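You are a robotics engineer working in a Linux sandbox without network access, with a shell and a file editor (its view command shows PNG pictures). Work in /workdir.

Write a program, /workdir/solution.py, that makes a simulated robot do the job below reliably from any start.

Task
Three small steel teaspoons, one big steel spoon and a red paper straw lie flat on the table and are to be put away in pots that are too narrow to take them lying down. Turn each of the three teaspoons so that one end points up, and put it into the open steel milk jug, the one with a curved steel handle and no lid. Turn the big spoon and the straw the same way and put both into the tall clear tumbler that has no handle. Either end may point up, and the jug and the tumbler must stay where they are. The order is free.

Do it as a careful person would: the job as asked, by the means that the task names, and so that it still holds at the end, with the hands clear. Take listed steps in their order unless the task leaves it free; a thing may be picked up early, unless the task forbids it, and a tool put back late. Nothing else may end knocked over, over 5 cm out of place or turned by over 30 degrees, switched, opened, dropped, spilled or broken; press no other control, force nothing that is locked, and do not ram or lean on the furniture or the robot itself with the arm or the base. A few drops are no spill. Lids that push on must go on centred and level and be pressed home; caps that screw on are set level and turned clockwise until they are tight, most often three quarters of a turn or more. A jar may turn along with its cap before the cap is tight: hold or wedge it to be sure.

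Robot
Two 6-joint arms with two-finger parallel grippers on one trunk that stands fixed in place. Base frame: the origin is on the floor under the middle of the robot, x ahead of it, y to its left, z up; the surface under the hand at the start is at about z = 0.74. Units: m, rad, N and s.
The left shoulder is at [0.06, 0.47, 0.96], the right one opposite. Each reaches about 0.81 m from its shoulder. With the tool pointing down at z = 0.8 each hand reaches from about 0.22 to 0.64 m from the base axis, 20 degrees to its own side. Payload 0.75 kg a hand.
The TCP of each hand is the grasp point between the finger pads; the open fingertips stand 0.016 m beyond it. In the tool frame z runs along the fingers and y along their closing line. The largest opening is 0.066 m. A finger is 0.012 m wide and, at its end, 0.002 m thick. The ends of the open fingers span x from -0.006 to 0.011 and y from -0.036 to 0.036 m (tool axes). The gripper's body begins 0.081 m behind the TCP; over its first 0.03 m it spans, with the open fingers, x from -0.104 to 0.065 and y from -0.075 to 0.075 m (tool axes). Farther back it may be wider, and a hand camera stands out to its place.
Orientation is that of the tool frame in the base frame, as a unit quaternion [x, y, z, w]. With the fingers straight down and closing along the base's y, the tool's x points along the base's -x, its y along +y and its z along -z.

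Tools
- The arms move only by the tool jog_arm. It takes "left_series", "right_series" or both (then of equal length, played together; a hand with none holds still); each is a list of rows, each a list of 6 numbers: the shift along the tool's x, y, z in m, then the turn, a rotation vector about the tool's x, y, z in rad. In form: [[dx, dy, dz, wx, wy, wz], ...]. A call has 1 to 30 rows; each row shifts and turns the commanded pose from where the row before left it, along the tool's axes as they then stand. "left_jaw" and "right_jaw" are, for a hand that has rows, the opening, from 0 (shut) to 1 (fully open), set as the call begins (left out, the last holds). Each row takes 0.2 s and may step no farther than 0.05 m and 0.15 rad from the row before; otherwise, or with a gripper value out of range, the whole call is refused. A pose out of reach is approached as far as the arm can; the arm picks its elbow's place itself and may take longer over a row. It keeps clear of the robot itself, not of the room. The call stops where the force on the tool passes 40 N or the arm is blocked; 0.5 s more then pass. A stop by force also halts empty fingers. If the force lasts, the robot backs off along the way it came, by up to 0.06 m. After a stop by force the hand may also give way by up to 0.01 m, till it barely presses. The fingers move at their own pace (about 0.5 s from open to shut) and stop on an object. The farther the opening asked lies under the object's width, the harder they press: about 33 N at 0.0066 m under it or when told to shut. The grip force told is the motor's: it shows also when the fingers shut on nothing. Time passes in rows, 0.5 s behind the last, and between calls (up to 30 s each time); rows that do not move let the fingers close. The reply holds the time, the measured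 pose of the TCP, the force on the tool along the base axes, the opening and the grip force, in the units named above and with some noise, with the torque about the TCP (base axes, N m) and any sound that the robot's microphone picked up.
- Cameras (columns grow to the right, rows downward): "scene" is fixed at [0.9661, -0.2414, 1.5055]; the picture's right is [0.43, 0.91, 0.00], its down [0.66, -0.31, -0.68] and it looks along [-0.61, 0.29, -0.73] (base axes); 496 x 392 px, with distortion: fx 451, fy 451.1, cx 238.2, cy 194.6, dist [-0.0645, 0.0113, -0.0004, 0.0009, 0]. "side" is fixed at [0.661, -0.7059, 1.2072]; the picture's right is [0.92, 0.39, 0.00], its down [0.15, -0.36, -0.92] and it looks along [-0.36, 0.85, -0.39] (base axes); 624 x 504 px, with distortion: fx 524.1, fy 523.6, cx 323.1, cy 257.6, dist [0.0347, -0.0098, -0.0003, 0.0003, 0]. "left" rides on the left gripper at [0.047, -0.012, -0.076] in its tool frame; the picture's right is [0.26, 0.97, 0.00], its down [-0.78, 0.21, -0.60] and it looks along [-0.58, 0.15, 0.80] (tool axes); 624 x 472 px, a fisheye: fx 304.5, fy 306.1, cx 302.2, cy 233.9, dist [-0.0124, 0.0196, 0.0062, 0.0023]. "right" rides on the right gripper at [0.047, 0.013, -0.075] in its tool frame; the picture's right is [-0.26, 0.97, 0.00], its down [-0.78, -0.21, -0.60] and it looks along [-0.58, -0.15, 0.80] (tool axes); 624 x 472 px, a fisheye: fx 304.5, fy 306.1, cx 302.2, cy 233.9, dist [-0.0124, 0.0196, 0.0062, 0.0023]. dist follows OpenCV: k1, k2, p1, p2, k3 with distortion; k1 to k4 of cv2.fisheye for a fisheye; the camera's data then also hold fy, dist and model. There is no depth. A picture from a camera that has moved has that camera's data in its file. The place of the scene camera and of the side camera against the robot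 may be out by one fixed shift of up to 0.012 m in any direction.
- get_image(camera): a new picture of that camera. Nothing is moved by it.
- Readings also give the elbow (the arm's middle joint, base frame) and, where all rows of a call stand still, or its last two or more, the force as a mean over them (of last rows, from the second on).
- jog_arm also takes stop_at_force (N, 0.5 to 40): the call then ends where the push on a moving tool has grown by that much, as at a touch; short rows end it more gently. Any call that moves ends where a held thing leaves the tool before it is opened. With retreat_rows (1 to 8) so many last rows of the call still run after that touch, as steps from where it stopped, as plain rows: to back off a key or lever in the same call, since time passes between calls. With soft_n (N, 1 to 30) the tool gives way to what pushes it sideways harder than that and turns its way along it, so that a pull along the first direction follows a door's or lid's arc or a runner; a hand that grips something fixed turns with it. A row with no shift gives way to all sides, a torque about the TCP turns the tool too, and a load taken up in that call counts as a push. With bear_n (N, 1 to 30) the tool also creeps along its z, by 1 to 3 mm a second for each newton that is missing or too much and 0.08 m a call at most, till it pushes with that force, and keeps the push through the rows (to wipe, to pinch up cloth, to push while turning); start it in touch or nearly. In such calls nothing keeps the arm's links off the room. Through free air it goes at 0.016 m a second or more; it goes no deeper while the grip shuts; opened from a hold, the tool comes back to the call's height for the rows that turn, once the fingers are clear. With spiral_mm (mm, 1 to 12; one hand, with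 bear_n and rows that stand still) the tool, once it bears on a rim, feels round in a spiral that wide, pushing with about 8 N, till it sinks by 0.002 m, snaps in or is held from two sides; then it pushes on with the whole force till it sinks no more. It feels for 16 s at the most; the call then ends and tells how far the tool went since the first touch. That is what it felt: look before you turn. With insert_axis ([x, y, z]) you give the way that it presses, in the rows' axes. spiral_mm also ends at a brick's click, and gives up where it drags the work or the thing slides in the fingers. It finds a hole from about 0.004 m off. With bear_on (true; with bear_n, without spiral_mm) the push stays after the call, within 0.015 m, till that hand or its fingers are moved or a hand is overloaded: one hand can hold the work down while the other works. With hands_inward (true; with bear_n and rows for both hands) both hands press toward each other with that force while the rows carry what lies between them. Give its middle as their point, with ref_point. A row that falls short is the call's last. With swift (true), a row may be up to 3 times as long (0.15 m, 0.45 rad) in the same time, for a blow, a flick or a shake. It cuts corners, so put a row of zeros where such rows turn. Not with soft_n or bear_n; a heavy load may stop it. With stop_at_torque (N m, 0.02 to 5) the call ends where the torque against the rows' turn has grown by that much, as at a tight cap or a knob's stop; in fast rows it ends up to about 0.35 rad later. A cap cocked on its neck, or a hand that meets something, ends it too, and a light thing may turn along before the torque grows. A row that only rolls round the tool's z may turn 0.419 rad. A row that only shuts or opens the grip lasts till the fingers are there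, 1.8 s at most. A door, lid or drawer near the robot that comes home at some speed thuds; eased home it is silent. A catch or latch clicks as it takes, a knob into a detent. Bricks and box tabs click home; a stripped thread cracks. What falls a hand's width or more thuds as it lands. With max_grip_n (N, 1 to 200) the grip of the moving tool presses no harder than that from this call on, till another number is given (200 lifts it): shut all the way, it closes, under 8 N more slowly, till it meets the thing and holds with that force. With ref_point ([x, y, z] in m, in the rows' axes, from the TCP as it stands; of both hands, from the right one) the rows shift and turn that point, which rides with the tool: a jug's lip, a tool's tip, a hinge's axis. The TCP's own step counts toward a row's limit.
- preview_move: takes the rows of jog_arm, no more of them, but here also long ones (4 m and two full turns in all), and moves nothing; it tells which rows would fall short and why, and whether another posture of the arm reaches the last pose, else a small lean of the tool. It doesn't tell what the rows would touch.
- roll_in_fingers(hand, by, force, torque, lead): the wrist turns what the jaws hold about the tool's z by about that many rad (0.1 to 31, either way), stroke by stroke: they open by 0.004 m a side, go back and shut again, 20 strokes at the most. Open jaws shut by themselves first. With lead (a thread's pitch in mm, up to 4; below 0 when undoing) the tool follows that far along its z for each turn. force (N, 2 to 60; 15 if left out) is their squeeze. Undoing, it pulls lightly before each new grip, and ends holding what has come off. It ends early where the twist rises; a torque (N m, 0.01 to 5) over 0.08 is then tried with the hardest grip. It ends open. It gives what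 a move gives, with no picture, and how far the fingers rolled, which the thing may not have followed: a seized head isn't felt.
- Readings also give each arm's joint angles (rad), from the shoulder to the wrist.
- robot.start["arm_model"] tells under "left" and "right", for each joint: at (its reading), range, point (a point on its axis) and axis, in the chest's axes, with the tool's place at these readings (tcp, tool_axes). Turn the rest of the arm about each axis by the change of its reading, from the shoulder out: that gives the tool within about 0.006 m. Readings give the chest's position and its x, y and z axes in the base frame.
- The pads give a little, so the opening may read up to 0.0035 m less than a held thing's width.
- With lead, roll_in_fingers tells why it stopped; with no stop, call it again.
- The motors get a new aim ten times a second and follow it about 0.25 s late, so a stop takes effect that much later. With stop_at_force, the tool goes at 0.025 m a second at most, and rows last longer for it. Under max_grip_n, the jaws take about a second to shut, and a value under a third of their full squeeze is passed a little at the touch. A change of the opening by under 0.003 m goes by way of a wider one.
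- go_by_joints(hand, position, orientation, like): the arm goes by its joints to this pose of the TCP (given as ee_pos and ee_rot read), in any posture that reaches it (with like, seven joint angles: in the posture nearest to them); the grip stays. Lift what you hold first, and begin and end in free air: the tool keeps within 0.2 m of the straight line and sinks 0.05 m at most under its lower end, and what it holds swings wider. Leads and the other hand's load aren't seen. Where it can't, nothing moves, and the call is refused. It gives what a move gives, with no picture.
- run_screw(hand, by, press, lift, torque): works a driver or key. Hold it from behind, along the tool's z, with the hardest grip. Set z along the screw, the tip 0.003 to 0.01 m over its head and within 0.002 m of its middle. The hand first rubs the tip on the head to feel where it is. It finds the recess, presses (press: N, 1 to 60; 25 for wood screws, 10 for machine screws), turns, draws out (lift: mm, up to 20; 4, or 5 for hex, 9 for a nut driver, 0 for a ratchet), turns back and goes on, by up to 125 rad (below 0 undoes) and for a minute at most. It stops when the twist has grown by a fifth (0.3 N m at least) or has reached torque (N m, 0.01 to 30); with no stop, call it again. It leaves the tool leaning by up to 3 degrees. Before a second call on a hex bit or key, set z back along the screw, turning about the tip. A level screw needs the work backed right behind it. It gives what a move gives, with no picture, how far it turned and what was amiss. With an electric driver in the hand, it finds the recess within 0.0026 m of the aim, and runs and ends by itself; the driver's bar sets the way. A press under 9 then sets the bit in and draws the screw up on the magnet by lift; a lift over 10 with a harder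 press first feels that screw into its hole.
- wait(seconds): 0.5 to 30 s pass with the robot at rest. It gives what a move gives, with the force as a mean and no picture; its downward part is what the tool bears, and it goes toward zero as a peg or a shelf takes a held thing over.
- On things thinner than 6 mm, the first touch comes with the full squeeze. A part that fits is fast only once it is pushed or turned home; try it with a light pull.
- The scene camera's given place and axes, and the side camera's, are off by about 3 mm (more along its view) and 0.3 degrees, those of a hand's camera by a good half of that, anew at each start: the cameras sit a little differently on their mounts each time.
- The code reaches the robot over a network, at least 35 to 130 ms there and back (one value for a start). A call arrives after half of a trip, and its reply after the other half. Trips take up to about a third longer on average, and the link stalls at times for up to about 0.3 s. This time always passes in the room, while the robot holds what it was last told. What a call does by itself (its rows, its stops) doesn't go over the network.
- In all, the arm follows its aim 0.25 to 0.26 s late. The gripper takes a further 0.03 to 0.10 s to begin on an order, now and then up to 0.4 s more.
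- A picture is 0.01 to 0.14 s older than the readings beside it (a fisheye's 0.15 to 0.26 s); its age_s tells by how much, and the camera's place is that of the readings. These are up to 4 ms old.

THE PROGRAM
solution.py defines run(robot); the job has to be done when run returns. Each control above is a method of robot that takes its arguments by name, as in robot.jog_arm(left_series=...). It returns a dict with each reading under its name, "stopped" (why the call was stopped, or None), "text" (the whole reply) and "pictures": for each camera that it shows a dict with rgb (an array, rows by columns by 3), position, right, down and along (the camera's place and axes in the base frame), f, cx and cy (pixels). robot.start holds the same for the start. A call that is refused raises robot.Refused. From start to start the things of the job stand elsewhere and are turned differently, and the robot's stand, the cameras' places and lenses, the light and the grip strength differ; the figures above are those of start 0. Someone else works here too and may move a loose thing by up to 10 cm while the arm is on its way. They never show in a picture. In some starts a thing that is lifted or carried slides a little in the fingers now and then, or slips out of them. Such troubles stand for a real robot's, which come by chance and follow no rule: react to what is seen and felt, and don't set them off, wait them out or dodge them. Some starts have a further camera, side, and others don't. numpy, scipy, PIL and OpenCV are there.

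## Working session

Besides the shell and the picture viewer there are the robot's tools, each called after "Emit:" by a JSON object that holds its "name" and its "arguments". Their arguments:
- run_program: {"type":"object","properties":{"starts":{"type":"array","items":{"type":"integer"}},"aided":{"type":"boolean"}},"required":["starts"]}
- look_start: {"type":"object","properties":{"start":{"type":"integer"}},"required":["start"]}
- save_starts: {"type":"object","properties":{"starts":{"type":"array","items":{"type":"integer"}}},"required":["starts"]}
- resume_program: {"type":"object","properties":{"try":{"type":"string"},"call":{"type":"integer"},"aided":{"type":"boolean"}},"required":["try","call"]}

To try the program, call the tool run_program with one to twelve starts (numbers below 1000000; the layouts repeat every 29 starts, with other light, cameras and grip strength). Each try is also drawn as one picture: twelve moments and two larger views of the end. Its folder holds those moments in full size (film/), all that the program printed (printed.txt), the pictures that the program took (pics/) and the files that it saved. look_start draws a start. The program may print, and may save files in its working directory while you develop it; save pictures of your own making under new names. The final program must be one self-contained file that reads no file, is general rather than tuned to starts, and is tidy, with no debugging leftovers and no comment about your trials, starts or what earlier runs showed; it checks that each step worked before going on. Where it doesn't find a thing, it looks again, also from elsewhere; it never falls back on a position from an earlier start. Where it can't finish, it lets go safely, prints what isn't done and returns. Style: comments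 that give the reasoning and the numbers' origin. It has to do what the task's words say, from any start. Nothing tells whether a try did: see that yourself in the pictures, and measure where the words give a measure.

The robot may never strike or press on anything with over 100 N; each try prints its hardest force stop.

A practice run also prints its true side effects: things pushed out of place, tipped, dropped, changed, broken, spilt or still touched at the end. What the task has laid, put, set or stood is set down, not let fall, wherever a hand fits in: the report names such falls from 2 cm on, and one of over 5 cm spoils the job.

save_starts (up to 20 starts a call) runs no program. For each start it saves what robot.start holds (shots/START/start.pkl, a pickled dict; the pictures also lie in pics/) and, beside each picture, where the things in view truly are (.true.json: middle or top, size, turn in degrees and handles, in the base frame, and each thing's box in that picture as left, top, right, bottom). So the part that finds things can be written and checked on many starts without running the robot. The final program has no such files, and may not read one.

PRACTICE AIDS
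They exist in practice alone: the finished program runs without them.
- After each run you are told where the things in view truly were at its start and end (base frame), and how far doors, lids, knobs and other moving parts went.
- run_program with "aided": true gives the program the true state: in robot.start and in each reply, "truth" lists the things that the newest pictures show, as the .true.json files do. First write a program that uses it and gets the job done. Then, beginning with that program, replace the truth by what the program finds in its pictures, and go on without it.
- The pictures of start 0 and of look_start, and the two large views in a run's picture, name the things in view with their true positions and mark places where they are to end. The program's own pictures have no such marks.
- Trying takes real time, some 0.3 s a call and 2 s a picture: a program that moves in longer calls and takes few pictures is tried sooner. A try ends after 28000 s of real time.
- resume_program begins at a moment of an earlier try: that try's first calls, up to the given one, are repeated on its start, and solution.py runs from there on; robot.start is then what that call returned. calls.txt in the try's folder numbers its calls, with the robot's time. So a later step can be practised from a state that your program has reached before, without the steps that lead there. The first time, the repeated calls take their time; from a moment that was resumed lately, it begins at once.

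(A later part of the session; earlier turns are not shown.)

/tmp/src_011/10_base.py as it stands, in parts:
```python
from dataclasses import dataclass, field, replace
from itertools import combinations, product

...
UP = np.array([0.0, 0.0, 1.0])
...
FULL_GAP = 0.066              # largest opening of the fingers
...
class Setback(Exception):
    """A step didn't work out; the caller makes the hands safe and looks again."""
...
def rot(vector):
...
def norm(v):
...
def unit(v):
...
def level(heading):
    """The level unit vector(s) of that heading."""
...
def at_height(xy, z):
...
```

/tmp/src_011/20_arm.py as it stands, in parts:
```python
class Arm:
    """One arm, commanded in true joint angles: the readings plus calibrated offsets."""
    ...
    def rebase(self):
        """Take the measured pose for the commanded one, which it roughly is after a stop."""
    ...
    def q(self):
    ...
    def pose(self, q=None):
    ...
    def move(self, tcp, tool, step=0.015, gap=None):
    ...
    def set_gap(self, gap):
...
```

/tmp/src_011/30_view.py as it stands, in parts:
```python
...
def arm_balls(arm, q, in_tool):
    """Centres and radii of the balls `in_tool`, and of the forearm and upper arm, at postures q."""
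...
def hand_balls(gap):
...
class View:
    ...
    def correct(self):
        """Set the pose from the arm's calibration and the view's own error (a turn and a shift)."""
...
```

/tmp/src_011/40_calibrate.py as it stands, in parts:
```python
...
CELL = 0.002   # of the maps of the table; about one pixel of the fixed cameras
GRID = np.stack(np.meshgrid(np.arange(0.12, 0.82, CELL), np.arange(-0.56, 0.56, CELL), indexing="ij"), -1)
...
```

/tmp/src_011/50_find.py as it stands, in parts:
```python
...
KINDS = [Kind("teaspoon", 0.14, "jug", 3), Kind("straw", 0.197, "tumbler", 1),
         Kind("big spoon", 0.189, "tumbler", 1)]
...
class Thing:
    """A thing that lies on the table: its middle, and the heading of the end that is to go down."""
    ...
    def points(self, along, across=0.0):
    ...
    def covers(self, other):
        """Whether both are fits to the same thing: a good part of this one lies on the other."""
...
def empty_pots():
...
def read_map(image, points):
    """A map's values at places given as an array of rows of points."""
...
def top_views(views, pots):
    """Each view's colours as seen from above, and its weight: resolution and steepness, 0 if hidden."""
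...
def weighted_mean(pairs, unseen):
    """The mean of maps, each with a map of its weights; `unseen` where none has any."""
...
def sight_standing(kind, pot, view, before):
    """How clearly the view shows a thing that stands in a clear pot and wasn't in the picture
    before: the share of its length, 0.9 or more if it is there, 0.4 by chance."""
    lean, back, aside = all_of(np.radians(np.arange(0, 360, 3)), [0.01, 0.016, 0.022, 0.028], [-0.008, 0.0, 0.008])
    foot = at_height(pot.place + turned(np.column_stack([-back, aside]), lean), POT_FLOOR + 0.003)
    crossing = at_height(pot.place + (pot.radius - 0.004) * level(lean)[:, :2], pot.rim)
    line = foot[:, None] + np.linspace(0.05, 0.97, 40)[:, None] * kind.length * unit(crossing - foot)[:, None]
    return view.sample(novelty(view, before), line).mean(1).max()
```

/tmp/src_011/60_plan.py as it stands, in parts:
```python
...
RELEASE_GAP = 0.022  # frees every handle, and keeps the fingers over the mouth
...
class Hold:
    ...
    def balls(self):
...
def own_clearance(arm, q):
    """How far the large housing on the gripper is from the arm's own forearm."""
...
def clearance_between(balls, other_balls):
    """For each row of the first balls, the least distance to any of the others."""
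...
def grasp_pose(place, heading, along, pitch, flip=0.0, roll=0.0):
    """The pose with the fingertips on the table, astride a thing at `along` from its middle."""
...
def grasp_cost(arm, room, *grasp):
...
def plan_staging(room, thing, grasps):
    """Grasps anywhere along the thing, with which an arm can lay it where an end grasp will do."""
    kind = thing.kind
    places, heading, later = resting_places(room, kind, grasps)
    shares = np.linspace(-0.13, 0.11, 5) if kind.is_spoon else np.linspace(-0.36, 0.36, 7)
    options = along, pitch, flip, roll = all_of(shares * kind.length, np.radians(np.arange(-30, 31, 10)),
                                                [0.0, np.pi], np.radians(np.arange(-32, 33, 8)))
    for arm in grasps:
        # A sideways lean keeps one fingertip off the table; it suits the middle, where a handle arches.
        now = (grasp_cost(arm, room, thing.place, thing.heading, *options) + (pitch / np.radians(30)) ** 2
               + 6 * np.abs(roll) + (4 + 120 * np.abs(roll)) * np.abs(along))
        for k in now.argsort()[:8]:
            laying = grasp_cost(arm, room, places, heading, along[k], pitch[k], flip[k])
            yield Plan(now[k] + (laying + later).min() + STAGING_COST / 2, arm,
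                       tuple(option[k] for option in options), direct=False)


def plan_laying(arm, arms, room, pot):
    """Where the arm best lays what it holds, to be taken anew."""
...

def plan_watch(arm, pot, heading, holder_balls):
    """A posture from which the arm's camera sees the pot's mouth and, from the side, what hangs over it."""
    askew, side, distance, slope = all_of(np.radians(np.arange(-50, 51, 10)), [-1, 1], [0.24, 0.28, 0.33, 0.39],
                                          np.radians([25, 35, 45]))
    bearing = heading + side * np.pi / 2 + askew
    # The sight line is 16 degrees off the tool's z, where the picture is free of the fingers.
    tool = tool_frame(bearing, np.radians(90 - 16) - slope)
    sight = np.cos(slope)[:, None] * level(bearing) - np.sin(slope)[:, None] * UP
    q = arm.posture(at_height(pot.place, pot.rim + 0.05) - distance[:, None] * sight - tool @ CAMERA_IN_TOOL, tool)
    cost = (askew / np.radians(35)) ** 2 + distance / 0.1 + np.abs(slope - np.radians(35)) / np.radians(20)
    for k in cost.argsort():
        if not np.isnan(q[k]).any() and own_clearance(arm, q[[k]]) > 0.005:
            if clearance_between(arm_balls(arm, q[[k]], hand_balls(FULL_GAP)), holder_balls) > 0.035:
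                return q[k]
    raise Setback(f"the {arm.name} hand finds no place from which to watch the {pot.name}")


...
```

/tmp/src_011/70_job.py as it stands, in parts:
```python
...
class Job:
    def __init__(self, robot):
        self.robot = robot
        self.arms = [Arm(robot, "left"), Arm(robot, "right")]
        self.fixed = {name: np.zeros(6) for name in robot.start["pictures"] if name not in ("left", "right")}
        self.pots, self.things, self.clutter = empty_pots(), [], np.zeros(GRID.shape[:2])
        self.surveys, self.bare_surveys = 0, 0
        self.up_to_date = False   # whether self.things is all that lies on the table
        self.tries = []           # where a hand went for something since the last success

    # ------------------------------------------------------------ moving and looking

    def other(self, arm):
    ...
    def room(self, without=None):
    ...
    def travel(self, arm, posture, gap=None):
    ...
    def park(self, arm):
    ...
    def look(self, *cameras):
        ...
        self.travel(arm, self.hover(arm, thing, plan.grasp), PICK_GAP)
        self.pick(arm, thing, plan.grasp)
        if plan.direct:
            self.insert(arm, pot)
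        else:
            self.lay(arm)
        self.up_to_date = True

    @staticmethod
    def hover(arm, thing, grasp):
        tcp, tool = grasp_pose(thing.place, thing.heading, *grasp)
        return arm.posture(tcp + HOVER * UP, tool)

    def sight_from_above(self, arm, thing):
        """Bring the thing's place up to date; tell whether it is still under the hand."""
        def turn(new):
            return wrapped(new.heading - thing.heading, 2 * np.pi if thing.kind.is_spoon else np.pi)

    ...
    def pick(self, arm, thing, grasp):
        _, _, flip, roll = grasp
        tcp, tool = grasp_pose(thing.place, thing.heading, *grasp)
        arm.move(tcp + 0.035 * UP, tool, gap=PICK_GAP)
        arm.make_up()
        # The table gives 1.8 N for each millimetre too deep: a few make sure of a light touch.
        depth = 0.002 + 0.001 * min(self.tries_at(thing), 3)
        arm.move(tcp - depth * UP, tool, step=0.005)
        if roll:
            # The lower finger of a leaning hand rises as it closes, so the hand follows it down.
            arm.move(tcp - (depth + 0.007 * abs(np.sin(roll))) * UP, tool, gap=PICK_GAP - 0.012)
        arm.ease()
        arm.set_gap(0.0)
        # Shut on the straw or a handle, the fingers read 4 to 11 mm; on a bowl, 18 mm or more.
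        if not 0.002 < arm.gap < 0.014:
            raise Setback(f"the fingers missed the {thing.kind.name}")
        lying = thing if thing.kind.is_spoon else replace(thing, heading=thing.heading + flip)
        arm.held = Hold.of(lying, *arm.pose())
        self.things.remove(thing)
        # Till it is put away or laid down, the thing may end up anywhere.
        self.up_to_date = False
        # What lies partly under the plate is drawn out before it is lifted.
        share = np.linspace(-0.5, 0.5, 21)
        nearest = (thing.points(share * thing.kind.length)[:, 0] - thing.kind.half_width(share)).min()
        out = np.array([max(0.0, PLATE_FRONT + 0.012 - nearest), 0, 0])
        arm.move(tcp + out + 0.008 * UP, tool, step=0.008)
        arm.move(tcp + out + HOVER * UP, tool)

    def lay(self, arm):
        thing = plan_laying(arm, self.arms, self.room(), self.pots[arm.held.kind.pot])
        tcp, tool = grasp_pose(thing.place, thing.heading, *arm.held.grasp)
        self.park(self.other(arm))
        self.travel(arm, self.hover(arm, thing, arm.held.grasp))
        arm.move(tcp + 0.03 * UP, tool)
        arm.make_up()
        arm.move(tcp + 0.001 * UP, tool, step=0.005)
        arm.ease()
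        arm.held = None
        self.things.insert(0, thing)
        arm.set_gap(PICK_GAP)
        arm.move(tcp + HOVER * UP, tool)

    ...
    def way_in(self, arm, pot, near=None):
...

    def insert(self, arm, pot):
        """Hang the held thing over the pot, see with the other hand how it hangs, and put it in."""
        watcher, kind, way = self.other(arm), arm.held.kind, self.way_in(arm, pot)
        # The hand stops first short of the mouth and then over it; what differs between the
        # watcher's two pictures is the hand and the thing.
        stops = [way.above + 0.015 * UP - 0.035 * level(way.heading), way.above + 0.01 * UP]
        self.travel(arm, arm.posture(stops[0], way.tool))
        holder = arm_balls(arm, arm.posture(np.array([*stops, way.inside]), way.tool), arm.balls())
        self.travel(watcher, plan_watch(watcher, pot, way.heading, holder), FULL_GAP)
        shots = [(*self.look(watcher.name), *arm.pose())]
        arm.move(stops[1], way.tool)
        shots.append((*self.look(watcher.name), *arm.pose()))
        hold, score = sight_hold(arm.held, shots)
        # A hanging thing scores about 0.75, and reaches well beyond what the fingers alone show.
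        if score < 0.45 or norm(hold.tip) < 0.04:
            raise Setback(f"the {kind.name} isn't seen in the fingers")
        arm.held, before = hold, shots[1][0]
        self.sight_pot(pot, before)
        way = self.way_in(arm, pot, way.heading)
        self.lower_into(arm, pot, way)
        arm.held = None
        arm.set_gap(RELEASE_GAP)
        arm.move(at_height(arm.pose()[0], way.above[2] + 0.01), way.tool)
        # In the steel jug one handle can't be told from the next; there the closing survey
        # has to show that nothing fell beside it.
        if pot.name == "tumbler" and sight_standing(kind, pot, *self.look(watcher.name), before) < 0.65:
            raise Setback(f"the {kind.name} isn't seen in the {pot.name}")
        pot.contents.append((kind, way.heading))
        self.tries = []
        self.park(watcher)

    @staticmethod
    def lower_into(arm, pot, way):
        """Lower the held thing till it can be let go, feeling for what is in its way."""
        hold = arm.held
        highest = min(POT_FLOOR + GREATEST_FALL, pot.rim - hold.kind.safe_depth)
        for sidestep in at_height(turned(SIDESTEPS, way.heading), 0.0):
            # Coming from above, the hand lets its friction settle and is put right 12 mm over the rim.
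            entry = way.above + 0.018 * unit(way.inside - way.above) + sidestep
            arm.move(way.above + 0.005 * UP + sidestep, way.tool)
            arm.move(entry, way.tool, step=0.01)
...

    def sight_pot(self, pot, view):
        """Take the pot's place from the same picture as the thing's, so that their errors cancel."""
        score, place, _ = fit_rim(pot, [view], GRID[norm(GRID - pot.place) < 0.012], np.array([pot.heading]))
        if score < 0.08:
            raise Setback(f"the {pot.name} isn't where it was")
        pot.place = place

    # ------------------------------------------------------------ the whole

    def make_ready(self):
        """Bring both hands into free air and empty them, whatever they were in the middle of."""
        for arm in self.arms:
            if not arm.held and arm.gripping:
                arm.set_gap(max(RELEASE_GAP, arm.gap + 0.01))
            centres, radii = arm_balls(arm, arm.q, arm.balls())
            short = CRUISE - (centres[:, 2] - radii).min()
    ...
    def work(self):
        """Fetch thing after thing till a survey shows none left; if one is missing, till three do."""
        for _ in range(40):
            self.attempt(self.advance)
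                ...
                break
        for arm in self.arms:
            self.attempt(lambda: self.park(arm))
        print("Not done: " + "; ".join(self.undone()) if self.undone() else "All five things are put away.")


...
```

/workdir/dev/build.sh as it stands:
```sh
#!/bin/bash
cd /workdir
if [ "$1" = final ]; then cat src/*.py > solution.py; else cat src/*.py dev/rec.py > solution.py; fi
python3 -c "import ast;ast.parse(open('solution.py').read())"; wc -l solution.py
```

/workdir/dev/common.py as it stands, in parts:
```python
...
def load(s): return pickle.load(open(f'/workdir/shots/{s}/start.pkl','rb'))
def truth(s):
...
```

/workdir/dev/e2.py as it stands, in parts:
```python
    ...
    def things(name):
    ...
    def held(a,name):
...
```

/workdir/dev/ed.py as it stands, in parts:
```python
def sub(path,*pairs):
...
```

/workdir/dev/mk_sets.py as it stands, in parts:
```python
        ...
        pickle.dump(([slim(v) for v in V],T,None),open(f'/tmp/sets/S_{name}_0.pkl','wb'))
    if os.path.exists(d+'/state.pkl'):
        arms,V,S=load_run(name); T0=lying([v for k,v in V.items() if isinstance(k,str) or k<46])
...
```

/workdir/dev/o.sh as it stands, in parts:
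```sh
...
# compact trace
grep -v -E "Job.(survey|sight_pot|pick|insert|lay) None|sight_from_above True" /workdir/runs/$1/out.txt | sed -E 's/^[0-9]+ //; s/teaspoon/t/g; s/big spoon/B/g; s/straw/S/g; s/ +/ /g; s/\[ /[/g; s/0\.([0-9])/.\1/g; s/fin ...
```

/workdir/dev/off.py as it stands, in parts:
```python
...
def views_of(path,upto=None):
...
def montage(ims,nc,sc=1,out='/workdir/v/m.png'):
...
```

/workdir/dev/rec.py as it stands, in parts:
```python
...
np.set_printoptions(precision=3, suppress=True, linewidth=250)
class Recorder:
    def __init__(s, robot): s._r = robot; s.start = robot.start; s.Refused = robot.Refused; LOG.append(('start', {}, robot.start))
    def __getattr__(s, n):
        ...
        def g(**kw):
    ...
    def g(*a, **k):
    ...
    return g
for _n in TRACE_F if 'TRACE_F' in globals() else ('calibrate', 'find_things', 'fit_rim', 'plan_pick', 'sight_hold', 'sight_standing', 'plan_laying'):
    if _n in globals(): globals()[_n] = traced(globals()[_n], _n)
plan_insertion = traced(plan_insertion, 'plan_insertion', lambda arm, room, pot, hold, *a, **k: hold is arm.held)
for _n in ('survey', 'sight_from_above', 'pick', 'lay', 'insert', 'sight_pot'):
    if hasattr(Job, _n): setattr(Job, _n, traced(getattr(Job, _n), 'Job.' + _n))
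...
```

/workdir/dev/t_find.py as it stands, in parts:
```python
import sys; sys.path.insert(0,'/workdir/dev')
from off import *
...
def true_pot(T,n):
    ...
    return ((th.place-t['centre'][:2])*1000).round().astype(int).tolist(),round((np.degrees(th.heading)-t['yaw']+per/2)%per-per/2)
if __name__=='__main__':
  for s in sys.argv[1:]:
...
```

```bash
cd /workdir; export OMP_NUM_THREADS=1; cat dev/ed.py; python3 - <<'E'
import sys; sys.path.insert(0,'dev')
from ed import *
sub('src/60_plan.py',
('''def plan_watch(arm, pot, heading, holder_balls):
    """A posture from which the arm's camera sees the pot's mouth and, from the side, what hangs over it."""''',
'''def watch_postures(arm, pot, heading, holder_balls):
    """Postures from which the arm's camera sees the pot's mouth and, from the side, what hangs over
    it. The best comes first, and each further one looks from another bearing."""'''),
('''    for k in cost.argsort():
        if not np.isnan(q[k]).any() and own_clearance(arm, q[[k]]) > 0.005:
            if clearance_between(arm_balls(arm, q[[k]], hand_balls(FULL_GAP)), holder_balls) > 0.035:
                return q[k]
    raise Setback(f"the {arm.name} hand finds no place from which to watch the {pot.name}")
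''','''    fresh = ~np.isnan(q).any(1)
    for k in cost.argsort():
        if (fresh[k] and own_clearance(arm, q[[k]]) > 0.005
                and clearance_between(arm_balls(arm, q[[k]], hand_balls(FULL_GAP)), holder_balls) > 0.035):
            fresh &= np.abs(bearing - bearing[k]) > np.radians(15)
            yield q[k]
'''),
('''        # A sideways lean keeps one fingertip off the table; it suits the middle, where a handle arches.
        now = (grasp_cost(arm, room, thing.place, thing.heading, *options) + (pitch / np.radians(30)) ** 2
               + 6 * np.abs(roll) + (4 + 120 * np.abs(roll)) * np.abs(along))
''','''        # A sideways lean keeps one fingertip off the table. That suits a spoon's middle, where the
        # handle arches, but hardly the straw, whose top is only 6 mm up.
        now = (grasp_cost(arm, room, thing.place, thing.heading, *options) + (pitch / np.radians(30)) ** 2
               + (6 if kind.is_spoon else 15) * np.abs(roll) + (4 + 120 * np.abs(roll)) * np.abs(along))
'''))
sub('src/10_base.py',('from itertools import combinations, product','from itertools import combinations, islice, product'))
s=open('src/70_job.py').read()
a=s.index('    def insert(self, arm, pot):'); b=s.index('    @staticmethod\n    def lower_into')
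s=s[:a]+'''    def insert(self, arm, pot):
        """Hang the held thing over the pot, see with the other hand how it hangs, and put it in."""
        kind, way = arm.held.kind, self.way_in(arm, pot)
        before = self.sight_over_pot(arm, pot, way)
        way = self.way_in(arm, pot, way.heading)
        self.lower_into(arm, pot, way)
        arm.held = None
        arm.set_gap(RELEASE_GAP)
        arm.move(at_height(arm.pose()[0], way.above[2] + 0.01), way.tool)
        if not self.stayed_inside(kind, pot, before):
            raise Setback(f"the {kind.name} isn't seen to have stayed in the {pot.name}")
        pot.contents.append((kind, way.heading))
        self.tries = []
        self.park(self.other(arm))

    def sight_over_pot(self, arm, pot, way):
        """Bring the hold and the pot's place up to date, and return the other hand's view of them.

        Both come from the same picture, so that the camera's errors cancel."""
        watcher = self.other(arm)
        # The hand stops first short of the mouth and then over it; what differs between the
        # watcher's two pictures is the hand and the thing.
        stops = [way.above + 0.015 * UP - 0.035 * level(way.heading), way.above + 0.01 * UP]
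        self.travel(arm, arm.posture(stops[0], way.tool))
        holder = arm_balls(arm, arm.posture(np.array([*stops, way.inside]), way.tool), arm.balls())
        for posture in islice(watch_postures(watcher, pot, way.heading, holder), 3):
            self.travel(watcher, posture, FULL_GAP)
            shots = []
            for stop in stops:
                arm.move(stop, way.tool)
                shots.append((*self.look(watcher.name), *arm.pose()))
            view = shots[1][0]
            hold, hold_score = sight_hold(arm.held, shots)
            rim_score, place, _ = fit_rim(pot, [view], GRID[norm(GRID - pot.place) < 0.012], np.array([pot.heading]))
            # A hanging thing scores about 0.75, and reaches well beyond what the fingers alone show.
            # In one picture a rim scores 0.1 to 0.3.
            if hold_score > 0.45 and norm(hold.tip) > 0.04 and rim_score > 0.08:
                arm.held, pot.place = hold, place
                return view
        raise Setback(f"the {arm.held.kind.name} isn't seen hanging over the {pot.name}")

    def stayed_inside(self, kind, pot, before):
        """Whether the thing that was just let go is in the pot; `before` is the watcher's last view."""
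        if pot.name == "tumbler":
            return sight_standing(kind, pot, *self.look(before.carrier.name), before) > 0.65
        # In the steel jug one handle can't be told from the next, so both hands look, each from its
        # side, for a spoon that has fallen beside it: no farther away than its own length.
        found = find_things(self.look("left", "right"), [pot], norm(GRID - pot.place) < kind.length + pot.radius,
                            [kind], 0.4)
        return all(any(new.covers(known) for known in self.things) for new in found)

'''+s[b:]
a=s.index('    def sight_pot(self'); b=s.index('    # ------------------------------------------------------------ the whole')
s=s[:a]+s[b:]
open('src/70_job.py','w').write(s)
sub('src/70_job.py',
('''        thing = plan_laying(arm, self.arms, self.room(), self.pots[arm.held.kind.pot])
        tcp, tool = grasp_pose(thing.place, thing.heading, *arm.held.grasp)
        self.park(self.other(arm))
        self.travel(arm, self.hover(arm, thing, arm.held.grasp))
''','''        """Set the held thing down where it is best taken anew, or else where it was taken from."""
        try:
            thing, grasp = plan_laying(arm, self.arms, self.room(), self.pots[arm.held.kind.pot]), arm.held.grasp
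        except Setback:
            thing, grasp = self.last_taken
        tcp, tool = grasp_pose(thing.place, thing.heading, *grasp)
        self.park(self.other(arm))
        self.travel(arm, self.hover(arm, thing, grasp))
'''),
('''        self.things.remove(thing)
''','''        self.things.remove(thing)
        self.last_taken = thing, grasp
'''),
('''since the last success
''','''since the last success
        self.last_taken = None    # the thing as it lay, and the grasp
'''))
sub('src/50_find.py',('0.9 or more if it is there, 0.4 by chance','0.7 to 1 if it is there, 0.4 by chance'))
sub('dev/rec.py',("'sight_from_above', 'pick', 'lay', 'insert', 'sight_pot'","'sight_from_above', 'pick', 'lay', 'insert', 'stayed_inside', 'sight_over_pot'"),
("s.start = robot.start;","s.start = nocam(robot.start);"),
("class Recorder:","NOSIDE = False\ndef nocam(st): return dict(st, pictures={k: v for k, v in st['pictures'].items() if k != 'side'}) if NOSIDE else st\nclass Recorder:"))
sub('dev/o.sh',('Job.(survey|sight_pot|pick|insert|lay) None','Job.(survey|sight_pot|pick|insert|lay) None|sight_over_pot \\\\.|stayed_inside True'))
E
cat > dev/mock.py <<'E'
"""whole Job logic on random layouts, with perfect arms and stub vision"""
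import sys; sys.path.insert(0,'/workdir/dev')
from t_find import *
import common, io, contextlib
RUNS={int(d.split('start')[1])%29:d for d in sorted(glob.glob('/workdir/runs/01[012]_start*'))}
class R:
    class Refused(Exception): pass
    def __init__(s,st): s.start=st
def send(s,rows,gap=None):
    s.reading=s.aim.copy()
    if gap is not None: s.gap=max(gap,.007) if gap==0 else gap
    s.gripping=s.gap<.02; W['rows']+=len(rows)
Arm.send=send
def take(s): s.rebase(); s.in_step=True
Arm.take_over=take
def rise(s,h):
    tcp,tool=s.pose(); q=s.posture(tcp+h*UP,tool)
    if np.isnan(q).any(): W['log'].append('RISE-NAN')
    else: s.aim=q; s.reading=q.copy()
Arm.rise=rise
class V:
    def __init__(s,c): s.carrier=c
Job.look=lambda s,*c:[V({a.name:a for a in s.arms}.get(n)) for n in c]
def calibrate(*a): return 1
def clutter_heights(*a): return W['clutter'].copy()
def fp(s,v):
    for n,p in s.pots.items(): p.place,p.heading=W[n]
Job.find_pots=fp
def find_things(views,pots,area,kinds,least):
    return [Thing(t.kind,t.place+rng.normal(0,.001,2),t.heading+rng.normal(0,.01),.6+.1*rng.random()) for t in W['things'] if t.kind in kinds and read_map(area.astype(np.float32),t.place[None,None])[0,0]>.5]
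def sight_hold(h,shots):
    way=unit(h.tip-h.top); grip=h.top+way*(-h.top[0]/way[0]); r=rot([0,rng.normal(0,np.radians(3)),0])
    return replace(h,tip=grip+r@(h.tip-grip),top=grip+r@(h.top-grip)),.8
def fit_rim(pot,*a): return .2,pot.place+rng.normal(0,.002,2),pot.heading
def sight_standing(*a): return 1
_pick,_lay=Job.pick,Job.lay
def pick(s,arm,th,g):
    t=min(W['things'],key=lambda t:norm(t.place-th.place)); W['log'].append(f'{th.kind.name[0]}{arm.name[0].upper()}'+(f'r{np.degrees(g[3]):.0f}' if g[3] else ''))
    try: _pick(s,arm,th,g)
    finally:
        if arm.held: W['things'].remove(t)
def lay(s,arm):
    _lay(s,arm); W['things'].append(replace(s.things[0])); W['log'][-1]+='>'
Job.pick,Job.lay=pick,lay
BOX=[((.30,-.04),(.42,.05)),((.26,.07),(.41,.16)),((.27,.15),(.48,.34)),((.25,-.18),(.42,-.02)),((.26,-.3),(.5,-.16)),((.48,.02),(.62,.14)),((.47,-.16),(.67,0))]
def layout(seed):
    global rng,W
    rng=np.random.default_rng(seed); n=int(rng.choice(list(RUNS))); S=common.load(n)
    clutter=pickle.load(open(RUNS[n]+'/state.pkl','rb'))['clutter']
    f=[t for t in common.truth(n) if t['name']=='battery milk frother']
    if f: off=np.array(f[0]['centre'][:2])-[.525,-.349]
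    else: return layout(seed+100000)
    cd=CELL*cv2.distanceTransform((clutter<.01).astype(np.uint8),cv2.DIST_L2,5)
    while True:
        pts=[];out=[]
        for k in (5,6,0,1,2,3,4):
            for tr in range(50):
                p=rng.uniform(*BOX[k])+off; h=rng.uniform(-np.pi,np.pi)
                if k>=5: P=np.array([p,p+.035*level(h)[:2]] if k==5 else [p]); r=.045; p=p-.0195*level(h)[:2]*(k==5); P[0]=p
                else: kind=KINDS[0] if k<3 else KINDS[2] if k==3 else KINDS[1]; P=Thing(kind,p,h).points(np.linspace(-.5,.5,15)*kind.length); r=.018
                if P[:,0].min()>.17 and read_map(cd,P[None]).min()>r and all(norm(P[:,None]-Q).min()>r+q for Q,q in pts): break
            else: break
            pts.append((P,r)); out.append((p,h+np.pi) if k>=5 else Thing(kind,p,h))
        if len(out)==7: break
    W=dict(jug=out[0],tumbler=out[1],things=out[2:],clutter=clutter,log=[],rows=0,n=n); return S
if __name__=='__main__':
  for seed in (range(int(sys.argv[1]),int(sys.argv[2])) if ',' not in sys.argv[1] else map(int,sys.argv[1].strip(',').split(','))):
    S=layout(seed); t0=time.time(); buf=io.StringIO()
    try:
        with contextlib.redirect_stdout(buf): J=Job(R(S)); J.work()
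    except Exception:
        import traceback; buf.write(traceback.format_exc())
    o=buf.getvalue().replace('All five things are put away.\n','OK').splitlines(); u=[]
    for l in o:
        if u and u[-1][0]==l: u[-1][1]+=1
        else: u.append([l,1])
    print(seed,' '.join(W['log']),'|','; '.join(l+(f' x{c}' if c>1 else '') for l,c in u)[:600],'%.0fs'%(time.time()-t0),flush=True)
E
timeout 500 python3 dev/mock.py 0 4
```

```text
def sub(path,*pairs):
    s=open(path).read()
    for a,b in pairs:
        assert s.count(a)==1,(path,a,s.count(a))
        s=s.replace(a,b)
    open(path,'w').write(s)
def cut(path,a,b,new):
    s=open(path).read(); i=s.index(a); j=s.index(b,i) if b else len(s)
    open(path,'w').write(s[:i]+new+s[j:])
0  | Traceback (most recent call last):;   File "/workdir/dev/mock.py", line 70, in <module>;     with contextlib.redirect_stdout(buf): J=Job(R(S)); J.work();                                                        ~~~~~~^^;   File "/tmp/all_src.py", line 1561, in work;     self.attempt(self.advance);     ~~~~~~~~~~~~^^^^^^^^^^^^^^;   File "/tmp/all_src.py", line 1542, in attempt;     step();     ~~~~^^;   File "/tmp/all_src.py", line 1555, in advance;     self.survey();     ~~~~~~~~~~~^^;   File "/tmp/all_src.py", line 1287, in survey;     if calibrate(views, self.arms) < 0.5:;        ~~~~~~~~~^^^^ 0s
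1  | Traceback (most recent call last):;   File "/workdir/dev/mock.py", line 70, in <module>;     with contextlib.redirect_stdout(buf): J=Job(R(S)); J.work();                                                        ~~~~~~^^;   File "/tmp/all_src.py", line 1561, in work;     self.attempt(self.advance);     ~~~~~~~~~~~~^^^^^^^^^^^^^^;   File "/tmp/all_src.py", line 1542, in attempt;     step();     ~~~~^^;   File "/tmp/all_src.py", line 1555, in advance;     self.survey();     ~~~~~~~~~~~^^;   File "/tmp/all_src.py", line 1287, in survey;     if calibrate(views, self.arms) < 0.5:;        ~~~~~~~~~^^^^ 0s
2  | Traceback (most recent call last):;   File "/workdir/dev/mock.py", line 70, in <module>;     with contextlib.redirect_stdout(buf): J=Job(R(S)); J.work();                                                        ~~~~~~^^;   File "/tmp/all_src.py", line 1561, in work;     self.attempt(self.advance);     ~~~~~~~~~~~~^^^^^^^^^^^^^^;   File "/tmp/all_src.py", line 1542, in attempt;     step();     ~~~~^^;   File "/tmp/all_src.py", line 1555, in advance;     self.survey();     ~~~~~~~~~~~^^;   File "/tmp/all_src.py", line 1287, in survey;     if calibrate(views, self.arms) < 0.5:;        ~~~~~~~~~^^^^ 0s
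3  | Traceback (most recent call last):;   File "/workdir/dev/mock.py", line 70, in <module>;     with contextlib.redirect_stdout(buf): J=Job(R(S)); J.work();                                                        ~~~~~~^^;   File "/tmp/all_src.py", line 1561, in work;     self.attempt(self.advance);     ~~~~~~~~~~~~^^^^^^^^^^^^^^;   File "/tmp/all_src.py", line 1542, in attempt;     step();     ~~~~^^;   File "/tmp/all_src.py", line 1555, in advance;     self.survey();     ~~~~~~~~~~~^^;   File "/tmp/all_src.py", line 1287, in survey;     if calibrate(views, self.arms) < 0.5:;        ~~~~~~~~~^^^^ 0s
```

```bash
cd /workdir; export OMP_NUM_THREADS=1; python3 - <<'E'
s=open('dev/mock.py').read()
s=s.replace("_pick,_lay=Job.pick,Job.lay","import off as _off\nfor _f in (calibrate,clutter_heights,find_things,sight_hold,fit_rim,sight_standing): setattr(_off,_f.__name__,_f)\n_pick,_lay=Job.pick,Job.lay")
open('dev/mock.py','w').write(s)
E
timeout 500 python3 dev/mock.py 0 4
```

```text
0 tR tL> tL tL> tL sR bR | OK 53s
1 tL tL tL sR bR> bR | OK 38s
2 tL tL tR sR bR | OK 29s
3 tR tL tL> tL sR bRr-32> bR | OK 48s
```

```bash
cd /workdir; export OMP_NUM_THREADS=1; (timeout 3000 python3 dev/mock.py 4 70 > /tmp/mock_a.txt 2>&1 &) ; (timeout 3000 python3 dev/mock.py 70 140 > /tmp/mock_b.txt 2>&1 &); sed -i 's/^NOSIDE = False/NOSIDE = True/' dev/rec.py; sed -i "s/^for _n in TRACE_F/_ft = find_things\ndef find_things(views, pots, area, kinds, least):\n    f = _ft(views, pots, area, kinds, min(least, .22))\n    if any(t.score <= least for t in f): print(0, 0, 'weak', brief([t for t in f if t.score <= least][:2]), file=OUT)\n    return [t for t in f if t.score > least]\nfor _n in TRACE_F/" dev/rec.py; dev/build.sh
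```

```text
1641 solution.py
```

Emit:
{"name": "run_program", "arguments": {"starts": [83,86,58,84,85,69,67,48], "aided": true}}

```text
start 83: the program ran to its end; ended at 520 s after 267 calls; force stops 0; side effects: none; picture: runs/013_start83/film.png
truly, at the start (base frame, m): teaspoon middle [0.32, 0.07, 0.747], turned -24.0 degrees; steel milk jug middle [0.478, 0.13, 0.795], turned 0.0 degrees; teaspoon middle [0.323, 0.168, 0.747], turned 16.0 degrees; teaspoon middle [0.277, 0.328, 0.747], turned 130.0 degrees; dessert spoon middle [0.308, -0.085, 0.749], turned 34.0 degrees; tall tumbler middle [0.575, 0.01, 0.798], turned 126.0 degrees; paper straw middle [0.421, -0.15, 0.743], turned -95.0 degrees; frother switch middle [0.475, -0.31, 0.769], slid to 0.0 (shut 0.0, open 0.008); battery milk frother middle [0.475, -0.299, 0.753], turned -90.0 degrees; espresso cup middle [0.63, -0.17, 0.768], turned -120.0 degrees
truly, at the end (base frame, m): teaspoon middle [0.475, 0.125, 0.811], turned 180.0 degrees; steel milk jug middle [0.478, 0.13, 0.795], turned 0.0 degrees; teaspoon middle [0.472, 0.132, 0.81], turned -173.0 degrees; teaspoon middle [0.459, 0.13, 0.805], turned -156.0 degrees; dessert spoon middle [0.582, 0.03, 0.832], turned -102.0 degrees; tall tumbler middle [0.575, 0.01, 0.798], turned 126.0 degrees; paper straw middle [0.598, 0.013, 0.837], turned -12.0 degrees; frother switch middle [0.475, -0.31, 0.769], slid to 0.0 (shut 0.0, open 0.008); frother whisk middle [0.475, -0.43, 0.753], turned to -0.0 degrees (shut 0.0, open 360.0); battery milk frother middle [0.475, -0.299, 0.753], turned -90.0 degrees; jar lid middle [0.681, 0.458, 0.863], turned 8.0 degrees
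truly, parts that move: frother switch slides from 0 (shut) to 8 (open) mm: 0 at the start, 0 to 0 on the way, 0 at the end; frother whisk turns from 0 (shut) to 360 (open) degrees: -0 at the start, -0 to -0 on the way, -0 at the end; moka pot lid turns from 0 (shut) to 112 (open) degrees: -0 at the start, -0 to -0 on the way, -0 at the end; hot plate dial turns from -170 (shut) to 0 (open) degrees: -170 at the start, -170 to -170 on the way, -170 at the end
the fingers missed the big spoon
All five things are put away.

start 86: the program ran to its end; ended at 529 s after 270 calls; force stops 0; side effects: none; picture: runs/013_start86/film.png
truly, at the start (base frame, m): teaspoon middle [0.303, 0.042, 0.747], turned 172.0 degrees; steel milk jug middle [0.481, 0.1, 0.795], turned 86.0 degrees; teaspoon middle [0.266, 0.187, 0.747], turned 114.0 degrees; teaspoon middle [0.301, 0.337, 0.747], turned -169.0 degrees; dessert spoon middle [0.309, -0.099, 0.749], turned 179.0 degrees; tall tumbler middle [0.612, -0.023, 0.798], turned -101.0 degrees; paper straw middle [0.354, -0.225, 0.743], turned 52.0 degrees; frother switch middle [0.525, -0.31, 0.769], slid to 0.0 (shut 0.0, open 0.008); battery milk frother middle [0.525, -0.299, 0.753], turned -90.0 degrees
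truly, at the end (base frame, m): teaspoon middle [0.486, 0.08, 0.809], turned 175.0 degrees; steel milk jug middle [0.481, 0.1, 0.795], turned 86.0 degrees; teaspoon middle [0.494, 0.088, 0.81], turned 166.0 degrees; teaspoon middle [0.497, 0.081, 0.811], turned 159.0 degrees; dessert spoon middle [0.617, -0.003, 0.832], turned -109.0 degrees; tall tumbler middle [0.612, -0.023, 0.798], turned -101.0 degrees; paper straw middle [0.631, 0.001, 0.845], turned -110.0 degrees; frother switch middle [0.525, -0.31, 0.769], slid to 0.0 (shut 0.0, open 0.008); frother whisk middle [0.525, -0.43, 0.753], turned to -0.0 degrees (shut 0.0, open 360.0); battery milk frother middle [0.525, -0.299, 0.753], turned -90.0 degrees
truly, parts that move: frother switch slides from 0 (shut) to 8 (open) mm: 0 at the start, 0 to 0 on the way, 0 at the end; frother whisk turns from 0 (shut) to 360 (open) degrees: -0 at the start, -0 to -0 on the way, -0 at the end; moka pot lid turns from 0 (shut) to 112 (open) degrees: -0 at the start, -0 to -0 on the way, -0 at the end; hot plate dial turns from -170 (shut) to 0 (open) degrees: -170 at the start, -170 to -170 on the way, -170 at the end
All five things are put away.

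start 58: the program ran to its end; ended at 638 s after 329 calls; force stops 0; side effects: none; picture: runs/013_start58/film.png
truly, at the start (base frame, m): teaspoon middle [0.381, -0.025, 0.747], turned -176.0 degrees; steel milk jug middle [0.605, 0.108, 0.796], turned 116.0 degrees; teaspoon middle [0.377, 0.102, 0.747], turned 24.0 degrees; teaspoon middle [0.412, 0.302, 0.747], turned 61.0 degrees; dessert spoon middle [0.34, -0.096, 0.749], turned 176.0 degrees; tall tumbler middle [0.628, -0.042, 0.798], turned 97.0 degrees; paper straw middle [0.496, -0.194, 0.743], turned 15.0 degrees
truly, at the end (base frame, m): teaspoon middle [0.615, 0.078, 0.809], turned 173.0 degrees; steel milk jug middle [0.606, 0.107, 0.796], turned 116.0 degrees; teaspoon middle [0.623, 0.092, 0.81], turned -174.0 degrees; teaspoon middle [0.626, 0.085, 0.811], turned 172.0 degrees; dessert spoon middle [0.649, -0.044, 0.832], turned 175.0 degrees; tall tumbler middle [0.628, -0.042, 0.798], turned 97.0 degrees; paper straw middle [0.639, -0.022, 0.837], turned -98.0 degrees; frother switch middle [0.525, -0.36, 0.769], slid to 0.0 (shut 0.0, open 0.008); battery milk frother middle [0.525, -0.349, 0.753], turned -90.0 degrees; frother whisk middle [0.525, -0.48, 0.753], turned to -0.0 degrees (shut 0.0, open 360.0)
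truly, parts that move: frother whisk turns from 0 (shut) to 360 (open) degrees: -0 at the start, -0 to -0 on the way, -0 at the end; frother switch slides from 0 (shut) to 8 (open) mm: 0 at the start, 0 to 0 on the way, 0 at the end; moka pot lid turns from 0 (shut) to 112 (open) degrees: -0 at the start, -0 to -0 on the way, -0 at the end
the right arm stopped: stopped in row 8 (right hand): the held thing left the tool; the commanded pose is now the measured one
All five things are put away.

start 84: the program ran to its end; ended at 543 s after 273 calls; force stops 0; side effects: none; picture: runs/013_start84/film.png
truly, at the start (base frame, m): teaspoon middle [0.343, 0.033, 0.747], turned -12.0 degrees; steel milk jug middle [0.503, 0.112, 0.795], turned 145.0 degrees; teaspoon middle [0.303, 0.169, 0.747], turned -175.0 degrees; teaspoon middle [0.277, 0.243, 0.747], turned 24.0 degrees; dessert spoon middle [0.205, 0.025, 0.749], turned -94.0 degrees; tall tumbler middle [0.558, -0.041, 0.798], turned -36.0 degrees; paper straw middle [0.423, -0.2, 0.743], turned 175.0 degrees; frother switch middle [0.475, -0.31, 0.769], slid to 0.0 (shut 0.0, open 0.008); battery milk frother middle [0.475, -0.299, 0.753], turned -90.0 degrees; coffee funnel basket middle [0.692, 0.354, 0.8], turned -33.0 degrees; jar lid middle [0.681, 0.458, 0.863], turned 8.0 degrees; wooden grounds cup middle [0.687, 0.351, 0.778], turned -70.0 degrees
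truly, at the end (base frame, m): teaspoon middle [0.528, 0.098, 0.808], turned 112.0 degrees; steel milk jug middle [0.503, 0.112, 0.795], turned 145.0 degrees; teaspoon middle [0.528, 0.088, 0.811], turned 116.0 degrees; teaspoon middle [0.534, 0.093, 0.81], turned 118.0 degrees; dessert spoon middle [0.568, -0.023, 0.832], turned -125.0 degrees; tall tumbler middle [0.558, -0.041, 0.798], turned -36.0 degrees; paper straw middle [0.547, -0.022, 0.837], turned 138.0 degrees; frother switch middle [0.475, -0.31, 0.769], slid to 0.0 (shut 0.0, open 0.008); frother whisk middle [0.475, -0.43, 0.753], turned to -0.0 degrees (shut 0.0, open 360.0); battery milk frother middle [0.475, -0.299, 0.753], turned -90.0 degrees; jar lid middle [0.681, 0.458, 0.863], turned 8.0 degrees
truly, parts that move: frother switch slides from 0 (shut) to 8 (open) mm: 0 at the start, 0 to 0 on the way, 0 at the end; frother whisk turns from 0 (shut) to 360 (open) degrees: -0 at the start, -0 to -0 on the way, -0 at the end; moka pot lid turns from 0 (shut) to 112 (open) degrees: -0 at the start, -0 to -0 on the way, -0 at the end; hot plate dial turns from -170 (shut) to 0 (open) degrees: -170 at the start, -170 to -170 on the way, -170 at the end
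All five things are put away.

start 85: the program ran to its end; ended at 517 s after 271 calls; force stops 0; side effects: none; picture: runs/013_start85/film.png
truly, at the start (base frame, m): teaspoon middle [0.347, 0.019, 0.747], turned 148.0 degrees; steel milk jug middle [0.514, 0.054, 0.795], turned 27.0 degrees; teaspoon middle [0.31, 0.1, 0.747], turned 0.0 degrees; teaspoon middle [0.335, 0.24, 0.747], turned -78.0 degrees; dessert spoon middle [0.214, -0.115, 0.749], turned 74.0 degrees; tall tumbler middle [0.472, -0.103, 0.798], turned -118.0 degrees; paper straw middle [0.348, -0.289, 0.743], turned 101.0 degrees; frother switch middle [0.475, -0.36, 0.769], slid to 0.0 (shut 0.0, open 0.008)
truly, at the end (base frame, m): teaspoon middle [0.499, 0.049, 0.804], turned 128.0 degrees; steel milk jug middle [0.514, 0.054, 0.795], turned 27.0 degrees; teaspoon middle [0.506, 0.04, 0.808], turned 77.0 degrees; teaspoon middle [0.498, 0.033, 0.81], turned 86.0 degrees; dessert spoon middle [0.492, -0.101, 0.832], turned 179.0 degrees; tall tumbler middle [0.472, -0.103, 0.798], turned -118.0 degrees; paper straw middle [0.469, -0.081, 0.837], turned 118.0 degrees; frother switch middle [0.475, -0.36, 0.769], slid to 0.0 (shut 0.0, open 0.008); battery milk frother middle [0.475, -0.349, 0.753], turned -90.0 degrees; frother whisk middle [0.475, -0.48, 0.753], turned to -0.0 degrees (shut 0.0, open 360.0); jar lid middle [0.681, 0.408, 0.863], turned 8.0 degrees
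truly, parts that move: frother switch slides from 0 (shut) to 8 (open) mm: 0 at the start, 0 to 0 on the way, 0 at the end; frother whisk turns from 0 (shut) to 360 (open) degrees: -0 at the start, -0 to -0 on the way, -0 at the end; moka pot lid turns from 0 (shut) to 112 (open) degrees: -0 at the start, -0 to -0 on the way, -0 at the end; hot plate dial turns from -170 (shut) to 0 (open) degrees: -170 at the start, -170 to -170 on the way, -170 at the end
All five things are put away.

start 69: the program ran to its end; ended at 499 s after 267 calls; force stops 0; side effects: none; picture: runs/013_start69/film.png
truly, at the start (base frame, m): teaspoon middle [0.329, 0.012, 0.747], turned -3.0 degrees; steel milk jug middle [0.478, 0.08, 0.795], turned 0.0 degrees; teaspoon middle [0.301, 0.08, 0.747], turned 13.0 degrees; teaspoon middle [0.339, 0.213, 0.747], turned -44.0 degrees; dessert spoon middle [0.242, -0.101, 0.749], turned 14.0 degrees; tall tumbler middle [0.488, -0.054, 0.798], turned -156.0 degrees; paper straw middle [0.334, -0.272, 0.743], turned -29.0 degrees; frother switch middle [0.475, -0.36, 0.769], slid to 0.0 (shut 0.0, open 0.008); battery milk frother middle [0.475, -0.349, 0.753], turned -90.0 degrees; espresso cup middle [0.63, -0.22, 0.768], turned -120.0 degrees
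truly, at the end (base frame, m): teaspoon middle [0.464, 0.063, 0.811], turned 94.0 degrees; steel milk jug middle [0.478, 0.08, 0.795], turned 0.0 degrees; teaspoon middle [0.469, 0.075, 0.809], turned 104.0 degrees; teaspoon middle [0.46, 0.067, 0.811], turned 89.0 degrees; dessert spoon middle [0.509, -0.054, 0.832], turned -174.0 degrees; tall tumbler middle [0.488, -0.054, 0.798], turned -156.0 degrees; paper straw middle [0.512, -0.043, 0.839], turned -13.0 degrees; frother switch middle [0.475, -0.36, 0.769], slid to 0.0 (shut 0.0, open 0.008); battery milk frother middle [0.475, -0.349, 0.753], turned -90.0 degrees; frother whisk middle [0.475, -0.48, 0.753], turned to -0.0 degrees (shut 0.0, open 360.0); jar lid middle [0.681, 0.408, 0.863], turned 8.0 degrees
truly, parts that move: frother switch slides from 0 (shut) to 8 (open) mm: 0 at the start, 0 to 0 on the way, 0 at the end; frother whisk turns from 0 (shut) to 360 (open) degrees: -0 at the start, -0 to -0 on the way, -0 at the end; moka pot lid turns from 0 (shut) to 112 (open) degrees: -0 at the start, -0 to -0 on the way, -0 at the end; hot plate dial turns from -170 (shut) to 0 (open) degrees: -170 at the start, -170 to -170 on the way, -170 at the end
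All five things are put away.

start 67: the program ran to its end; ended at 516 s after 268 calls; force stops 0; side effects: none; picture: runs/013_start67/film.png
truly, at the start (base frame, m): teaspoon middle [0.32, -0.04, 0.747], turned 0.0 degrees; steel milk jug middle [0.478, 0.03, 0.795], turned 0.0 degrees; teaspoon middle [0.329, 0.038, 0.747], turned -28.0 degrees; teaspoon middle [0.406, 0.212, 0.747], turned 107.0 degrees; dessert spoon middle [0.278, -0.134, 0.749], turned 0.0 degrees; tall tumbler middle [0.556, -0.127, 0.798], turned 7.0 degrees; paper straw middle [0.357, -0.242, 0.743], turned -14.0 degrees; frother switch middle [0.475, -0.41, 0.769], slid to 0.0 (shut 0.0, open 0.008); battery milk frother middle [0.475, -0.399, 0.753], turned -90.0 degrees; coffee funnel basket middle [0.692, 0.254, 0.8], turned -33.0 degrees; jar lid middle [0.681, 0.358, 0.863], turned 8.0 degrees
truly, at the end (base frame, m): teaspoon middle [0.469, 0.022, 0.81], turned 153.0 degrees; steel milk jug middle [0.478, 0.03, 0.795], turned 0.0 degrees; teaspoon middle [0.459, 0.016, 0.808], turned -173.0 degrees; teaspoon middle [0.474, 0.025, 0.811], turned 163.0 degrees; dessert spoon middle [0.567, -0.109, 0.832], turned -129.0 degrees; tall tumbler middle [0.556, -0.127, 0.798], turned 7.0 degrees; paper straw middle [0.581, -0.131, 0.84], turned 20.0 degrees; frother switch middle [0.475, -0.41, 0.769], slid to 0.0 (shut 0.0, open 0.008); battery milk frother middle [0.475, -0.399, 0.753], turned -90.0 degrees; frother whisk middle [0.475, -0.53, 0.753], turned to -0.0 degrees (shut 0.0, open 360.0); jar lid middle [0.681, 0.358, 0.863], turned 8.0 degrees
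truly, parts that move: frother switch slides from 0 (shut) to 8 (open) mm: 0 at the start, 0 to 0 on the way, 0 at the end; frother whisk turns from 0 (shut) to 360 (open) degrees: -0 at the start, -0 to -0 on the way, -0 at the end; moka pot lid turns from 0 (shut) to 112 (open) degrees: -0 at the start, -0 to -0 on the way, -0 at the end; hot plate dial turns from -170 (shut) to 0 (open) degrees: -170 at the start, -170 to -170 on the way, -170 at the end
All five things are put away.

start 48: the program ran to its end; ended at 771 s after 380 calls; force stops 0; side effects: none; picture: runs/013_start48/film.png
truly, at the start (base frame, m): teaspoon middle [0.461, -0.119, 0.747], turned -9.0 degrees; steel milk jug middle [0.578, -0.02, 0.795], turned 0.0 degrees; teaspoon middle [0.439, -0.003, 0.747], turned 123.0 degrees; teaspoon middle [0.421, 0.227, 0.747], turned 90.0 degrees; dessert spoon middle [0.453, -0.199, 0.749], turned -12.0 degrees; tall tumbler middle [0.63, -0.132, 0.798], turned 177.0 degrees; paper straw middle [0.315, -0.315, 0.743], turned 99.0 degrees
truly, at the end (base frame, m): teaspoon middle [0.56, -0.022, 0.805], turned -144.0 degrees; steel milk jug middle [0.578, -0.02, 0.795], turned 0.0 degrees; teaspoon middle [0.566, -0.01, 0.807], turned 164.0 degrees; teaspoon middle [0.571, -0.033, 0.812], turned 127.0 degrees; dessert spoon middle [0.637, -0.111, 0.832], turned -121.0 degrees; tall tumbler middle [0.63, -0.132, 0.798], turned 177.0 degrees; paper straw middle [0.65, -0.116, 0.839], turned 73.0 degrees; frother switch middle [0.575, -0.46, 0.769], slid to 0.0 (shut 0.0, open 0.008); battery milk frother middle [0.575, -0.449, 0.753], turned -90.0 degrees
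truly, parts that move: frother switch slides from 0 (shut) to 8 (open) mm: 0 at the start, 0 to 0 on the way, 0 at the end; frother whisk turns from 0 (shut) to 360 (open) degrees: -0 at the start, -0 to -0 on the way, -0 at the end; moka pot lid turns from 0 (shut) to 112 (open) degrees: -0 at the start, -0 to -0 on the way, -0 at the end
the left arm stopped: stopped in row 8 (left hand): the held thing left the tool; the commanded pose is now the measured one
the right arm stopped: stopped in row 8 (right hand): the held thing left the tool; the commanded pose is now the measured one
All five things are put away.
```

```bash
cd /workdir; wc -l /tmp/mock_?.txt; grep -hv '| OK' /tmp/mock_?.txt | cut -c1-420; echo; for d in runs/013*; do echo $d; grep -B2 stayed_inside $d/out.txt | grep -E "weak|find_things" | sed -E 's/^[0-9]+ [0-9]+ //; s/teaspoon/t/g; s/ +/ /g; s/\[[^][<]*\] -?[0-9]+ //g' | tr '\n' ' '; echo; grep -E "calibrate|SETBACK" $d/out.txt | cut -c1-90| tr '\n' ' '; echo; done
```

```text
 13 /tmp/mock_a.txt
 13 /tmp/mock_b.txt
 26 total

runs/013_start48
weak [<t s0.26> <t s0.22>] find_things [] weak [<t s0.27>] find_things [] find_things [] 
44 44 calibrate 0.819 98 104 Job.pick SETBACK the left arm stopped: stopped in row 8 (left hand): the held thing 148 148 calibrate 0.809 253 259 Job.pick SETBACK the right arm stopped: stopped in row 8 (right hand): the held th 304 304 calibrate 0.863 379 379 calibrate 0.938 
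runs/013_start58
find_things [] find_things [] find_things [] 
44 44 calibrate 0.827 118 124 Job.pick SETBACK the right arm stopped: stopped in row 8 (right hand): the held th 169 169 calibrate 0.853 328 328 calibrate 0.917 
runs/013_start67
find_things [] find_things [] find_things [] 
44 44 calibrate 0.820 267 267 calibrate 0.890 
runs/013_start69
weak [<t s0.25>] find_things [] find_things [] weak [<t s0.23>] find_things [] 
44 44 calibrate 0.831 266 266 calibrate 0.917 
runs/013_start83
find_things [<t s0.64>] find_things [] find_things [] 
44 44 calibrate 0.833 181 185 Job.pick SETBACK the fingers missed the big spoon 266 266 calibrate 0.913 
runs/013_start84
find_things [] find_things [] find_things [] 
44 44 calibrate 0.819 272 272 calibrate 0.890 
runs/013_start85
find_things [] find_things [] find_things [] 
44 44 calibrate 0.862 270 270 calibrate 0.911 
runs/013_start86
find_things [] find_things [] find_things [] 
44 44 calibrate 0.858 269 269 calibrate 0.928 
```

```bash
cd /workdir; export OMP_NUM_THREADS=1; ps aux | grep mock | head -3; wc -l /tmp/mock_?.txt; cat > /tmp/cov.py <<'E'
import sys; sys.path.insert(0,'/workdir/dev')
from t_find import *
import re
ims=[]
for name in ['013_start48','013_start69','013_start83','013_start85']:
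    d='/workdir/runs/'+name; st=pickle.load(open(d+'/state.pkl','rb'))
    arms,V,T=views_of(d+'/log.pkl')
    for a,e in zip(arms,st['arms']): a.errors[:]=e
    jug=empty_pots()['jug']; jug.place=true_pot(T,'jug')[0]
    ns=[int(l.split()[1]) for l in open(d+'/out.txt') if 'stayed_inside' in l][:2]
    for n in ns:
        vs=[v for v in V if n-2<=v.call<n]
        for v in vs: v.correct()
        tops=list(top_views(vs,[jug])); im=weighted_mean(tops,np.float32([0,0,255]))
        i,j=((jug.place-GRID[0,0])/CELL).astype(int); im=np.pad(im,((100,100),(100,100),(0,0)))[i:i+200,j:j+200]
        im=np.clip(im[::-1,::-1,::-1],0,255).astype(np.uint8).copy(); cv2.circle(im,(100,100),87,(0,255,0),1); ims.append(im)
montage(ims,4,1.6)
E
timeout 300 python3 /tmp/cov.py
```

```text
agent     5720  0.0  0.0   7696  3272 ?        S    21:47   0:00 timeout 3000 python3 dev/mock.py 4 70
agent     5722  0.0  0.0   7696  3268 ?        S    21:47   0:00 timeout 3000 python3 dev/mock.py 70 140
 13 /tmp/mock_a.txt
 13 /tmp/mock_b.txt
 26 total
```

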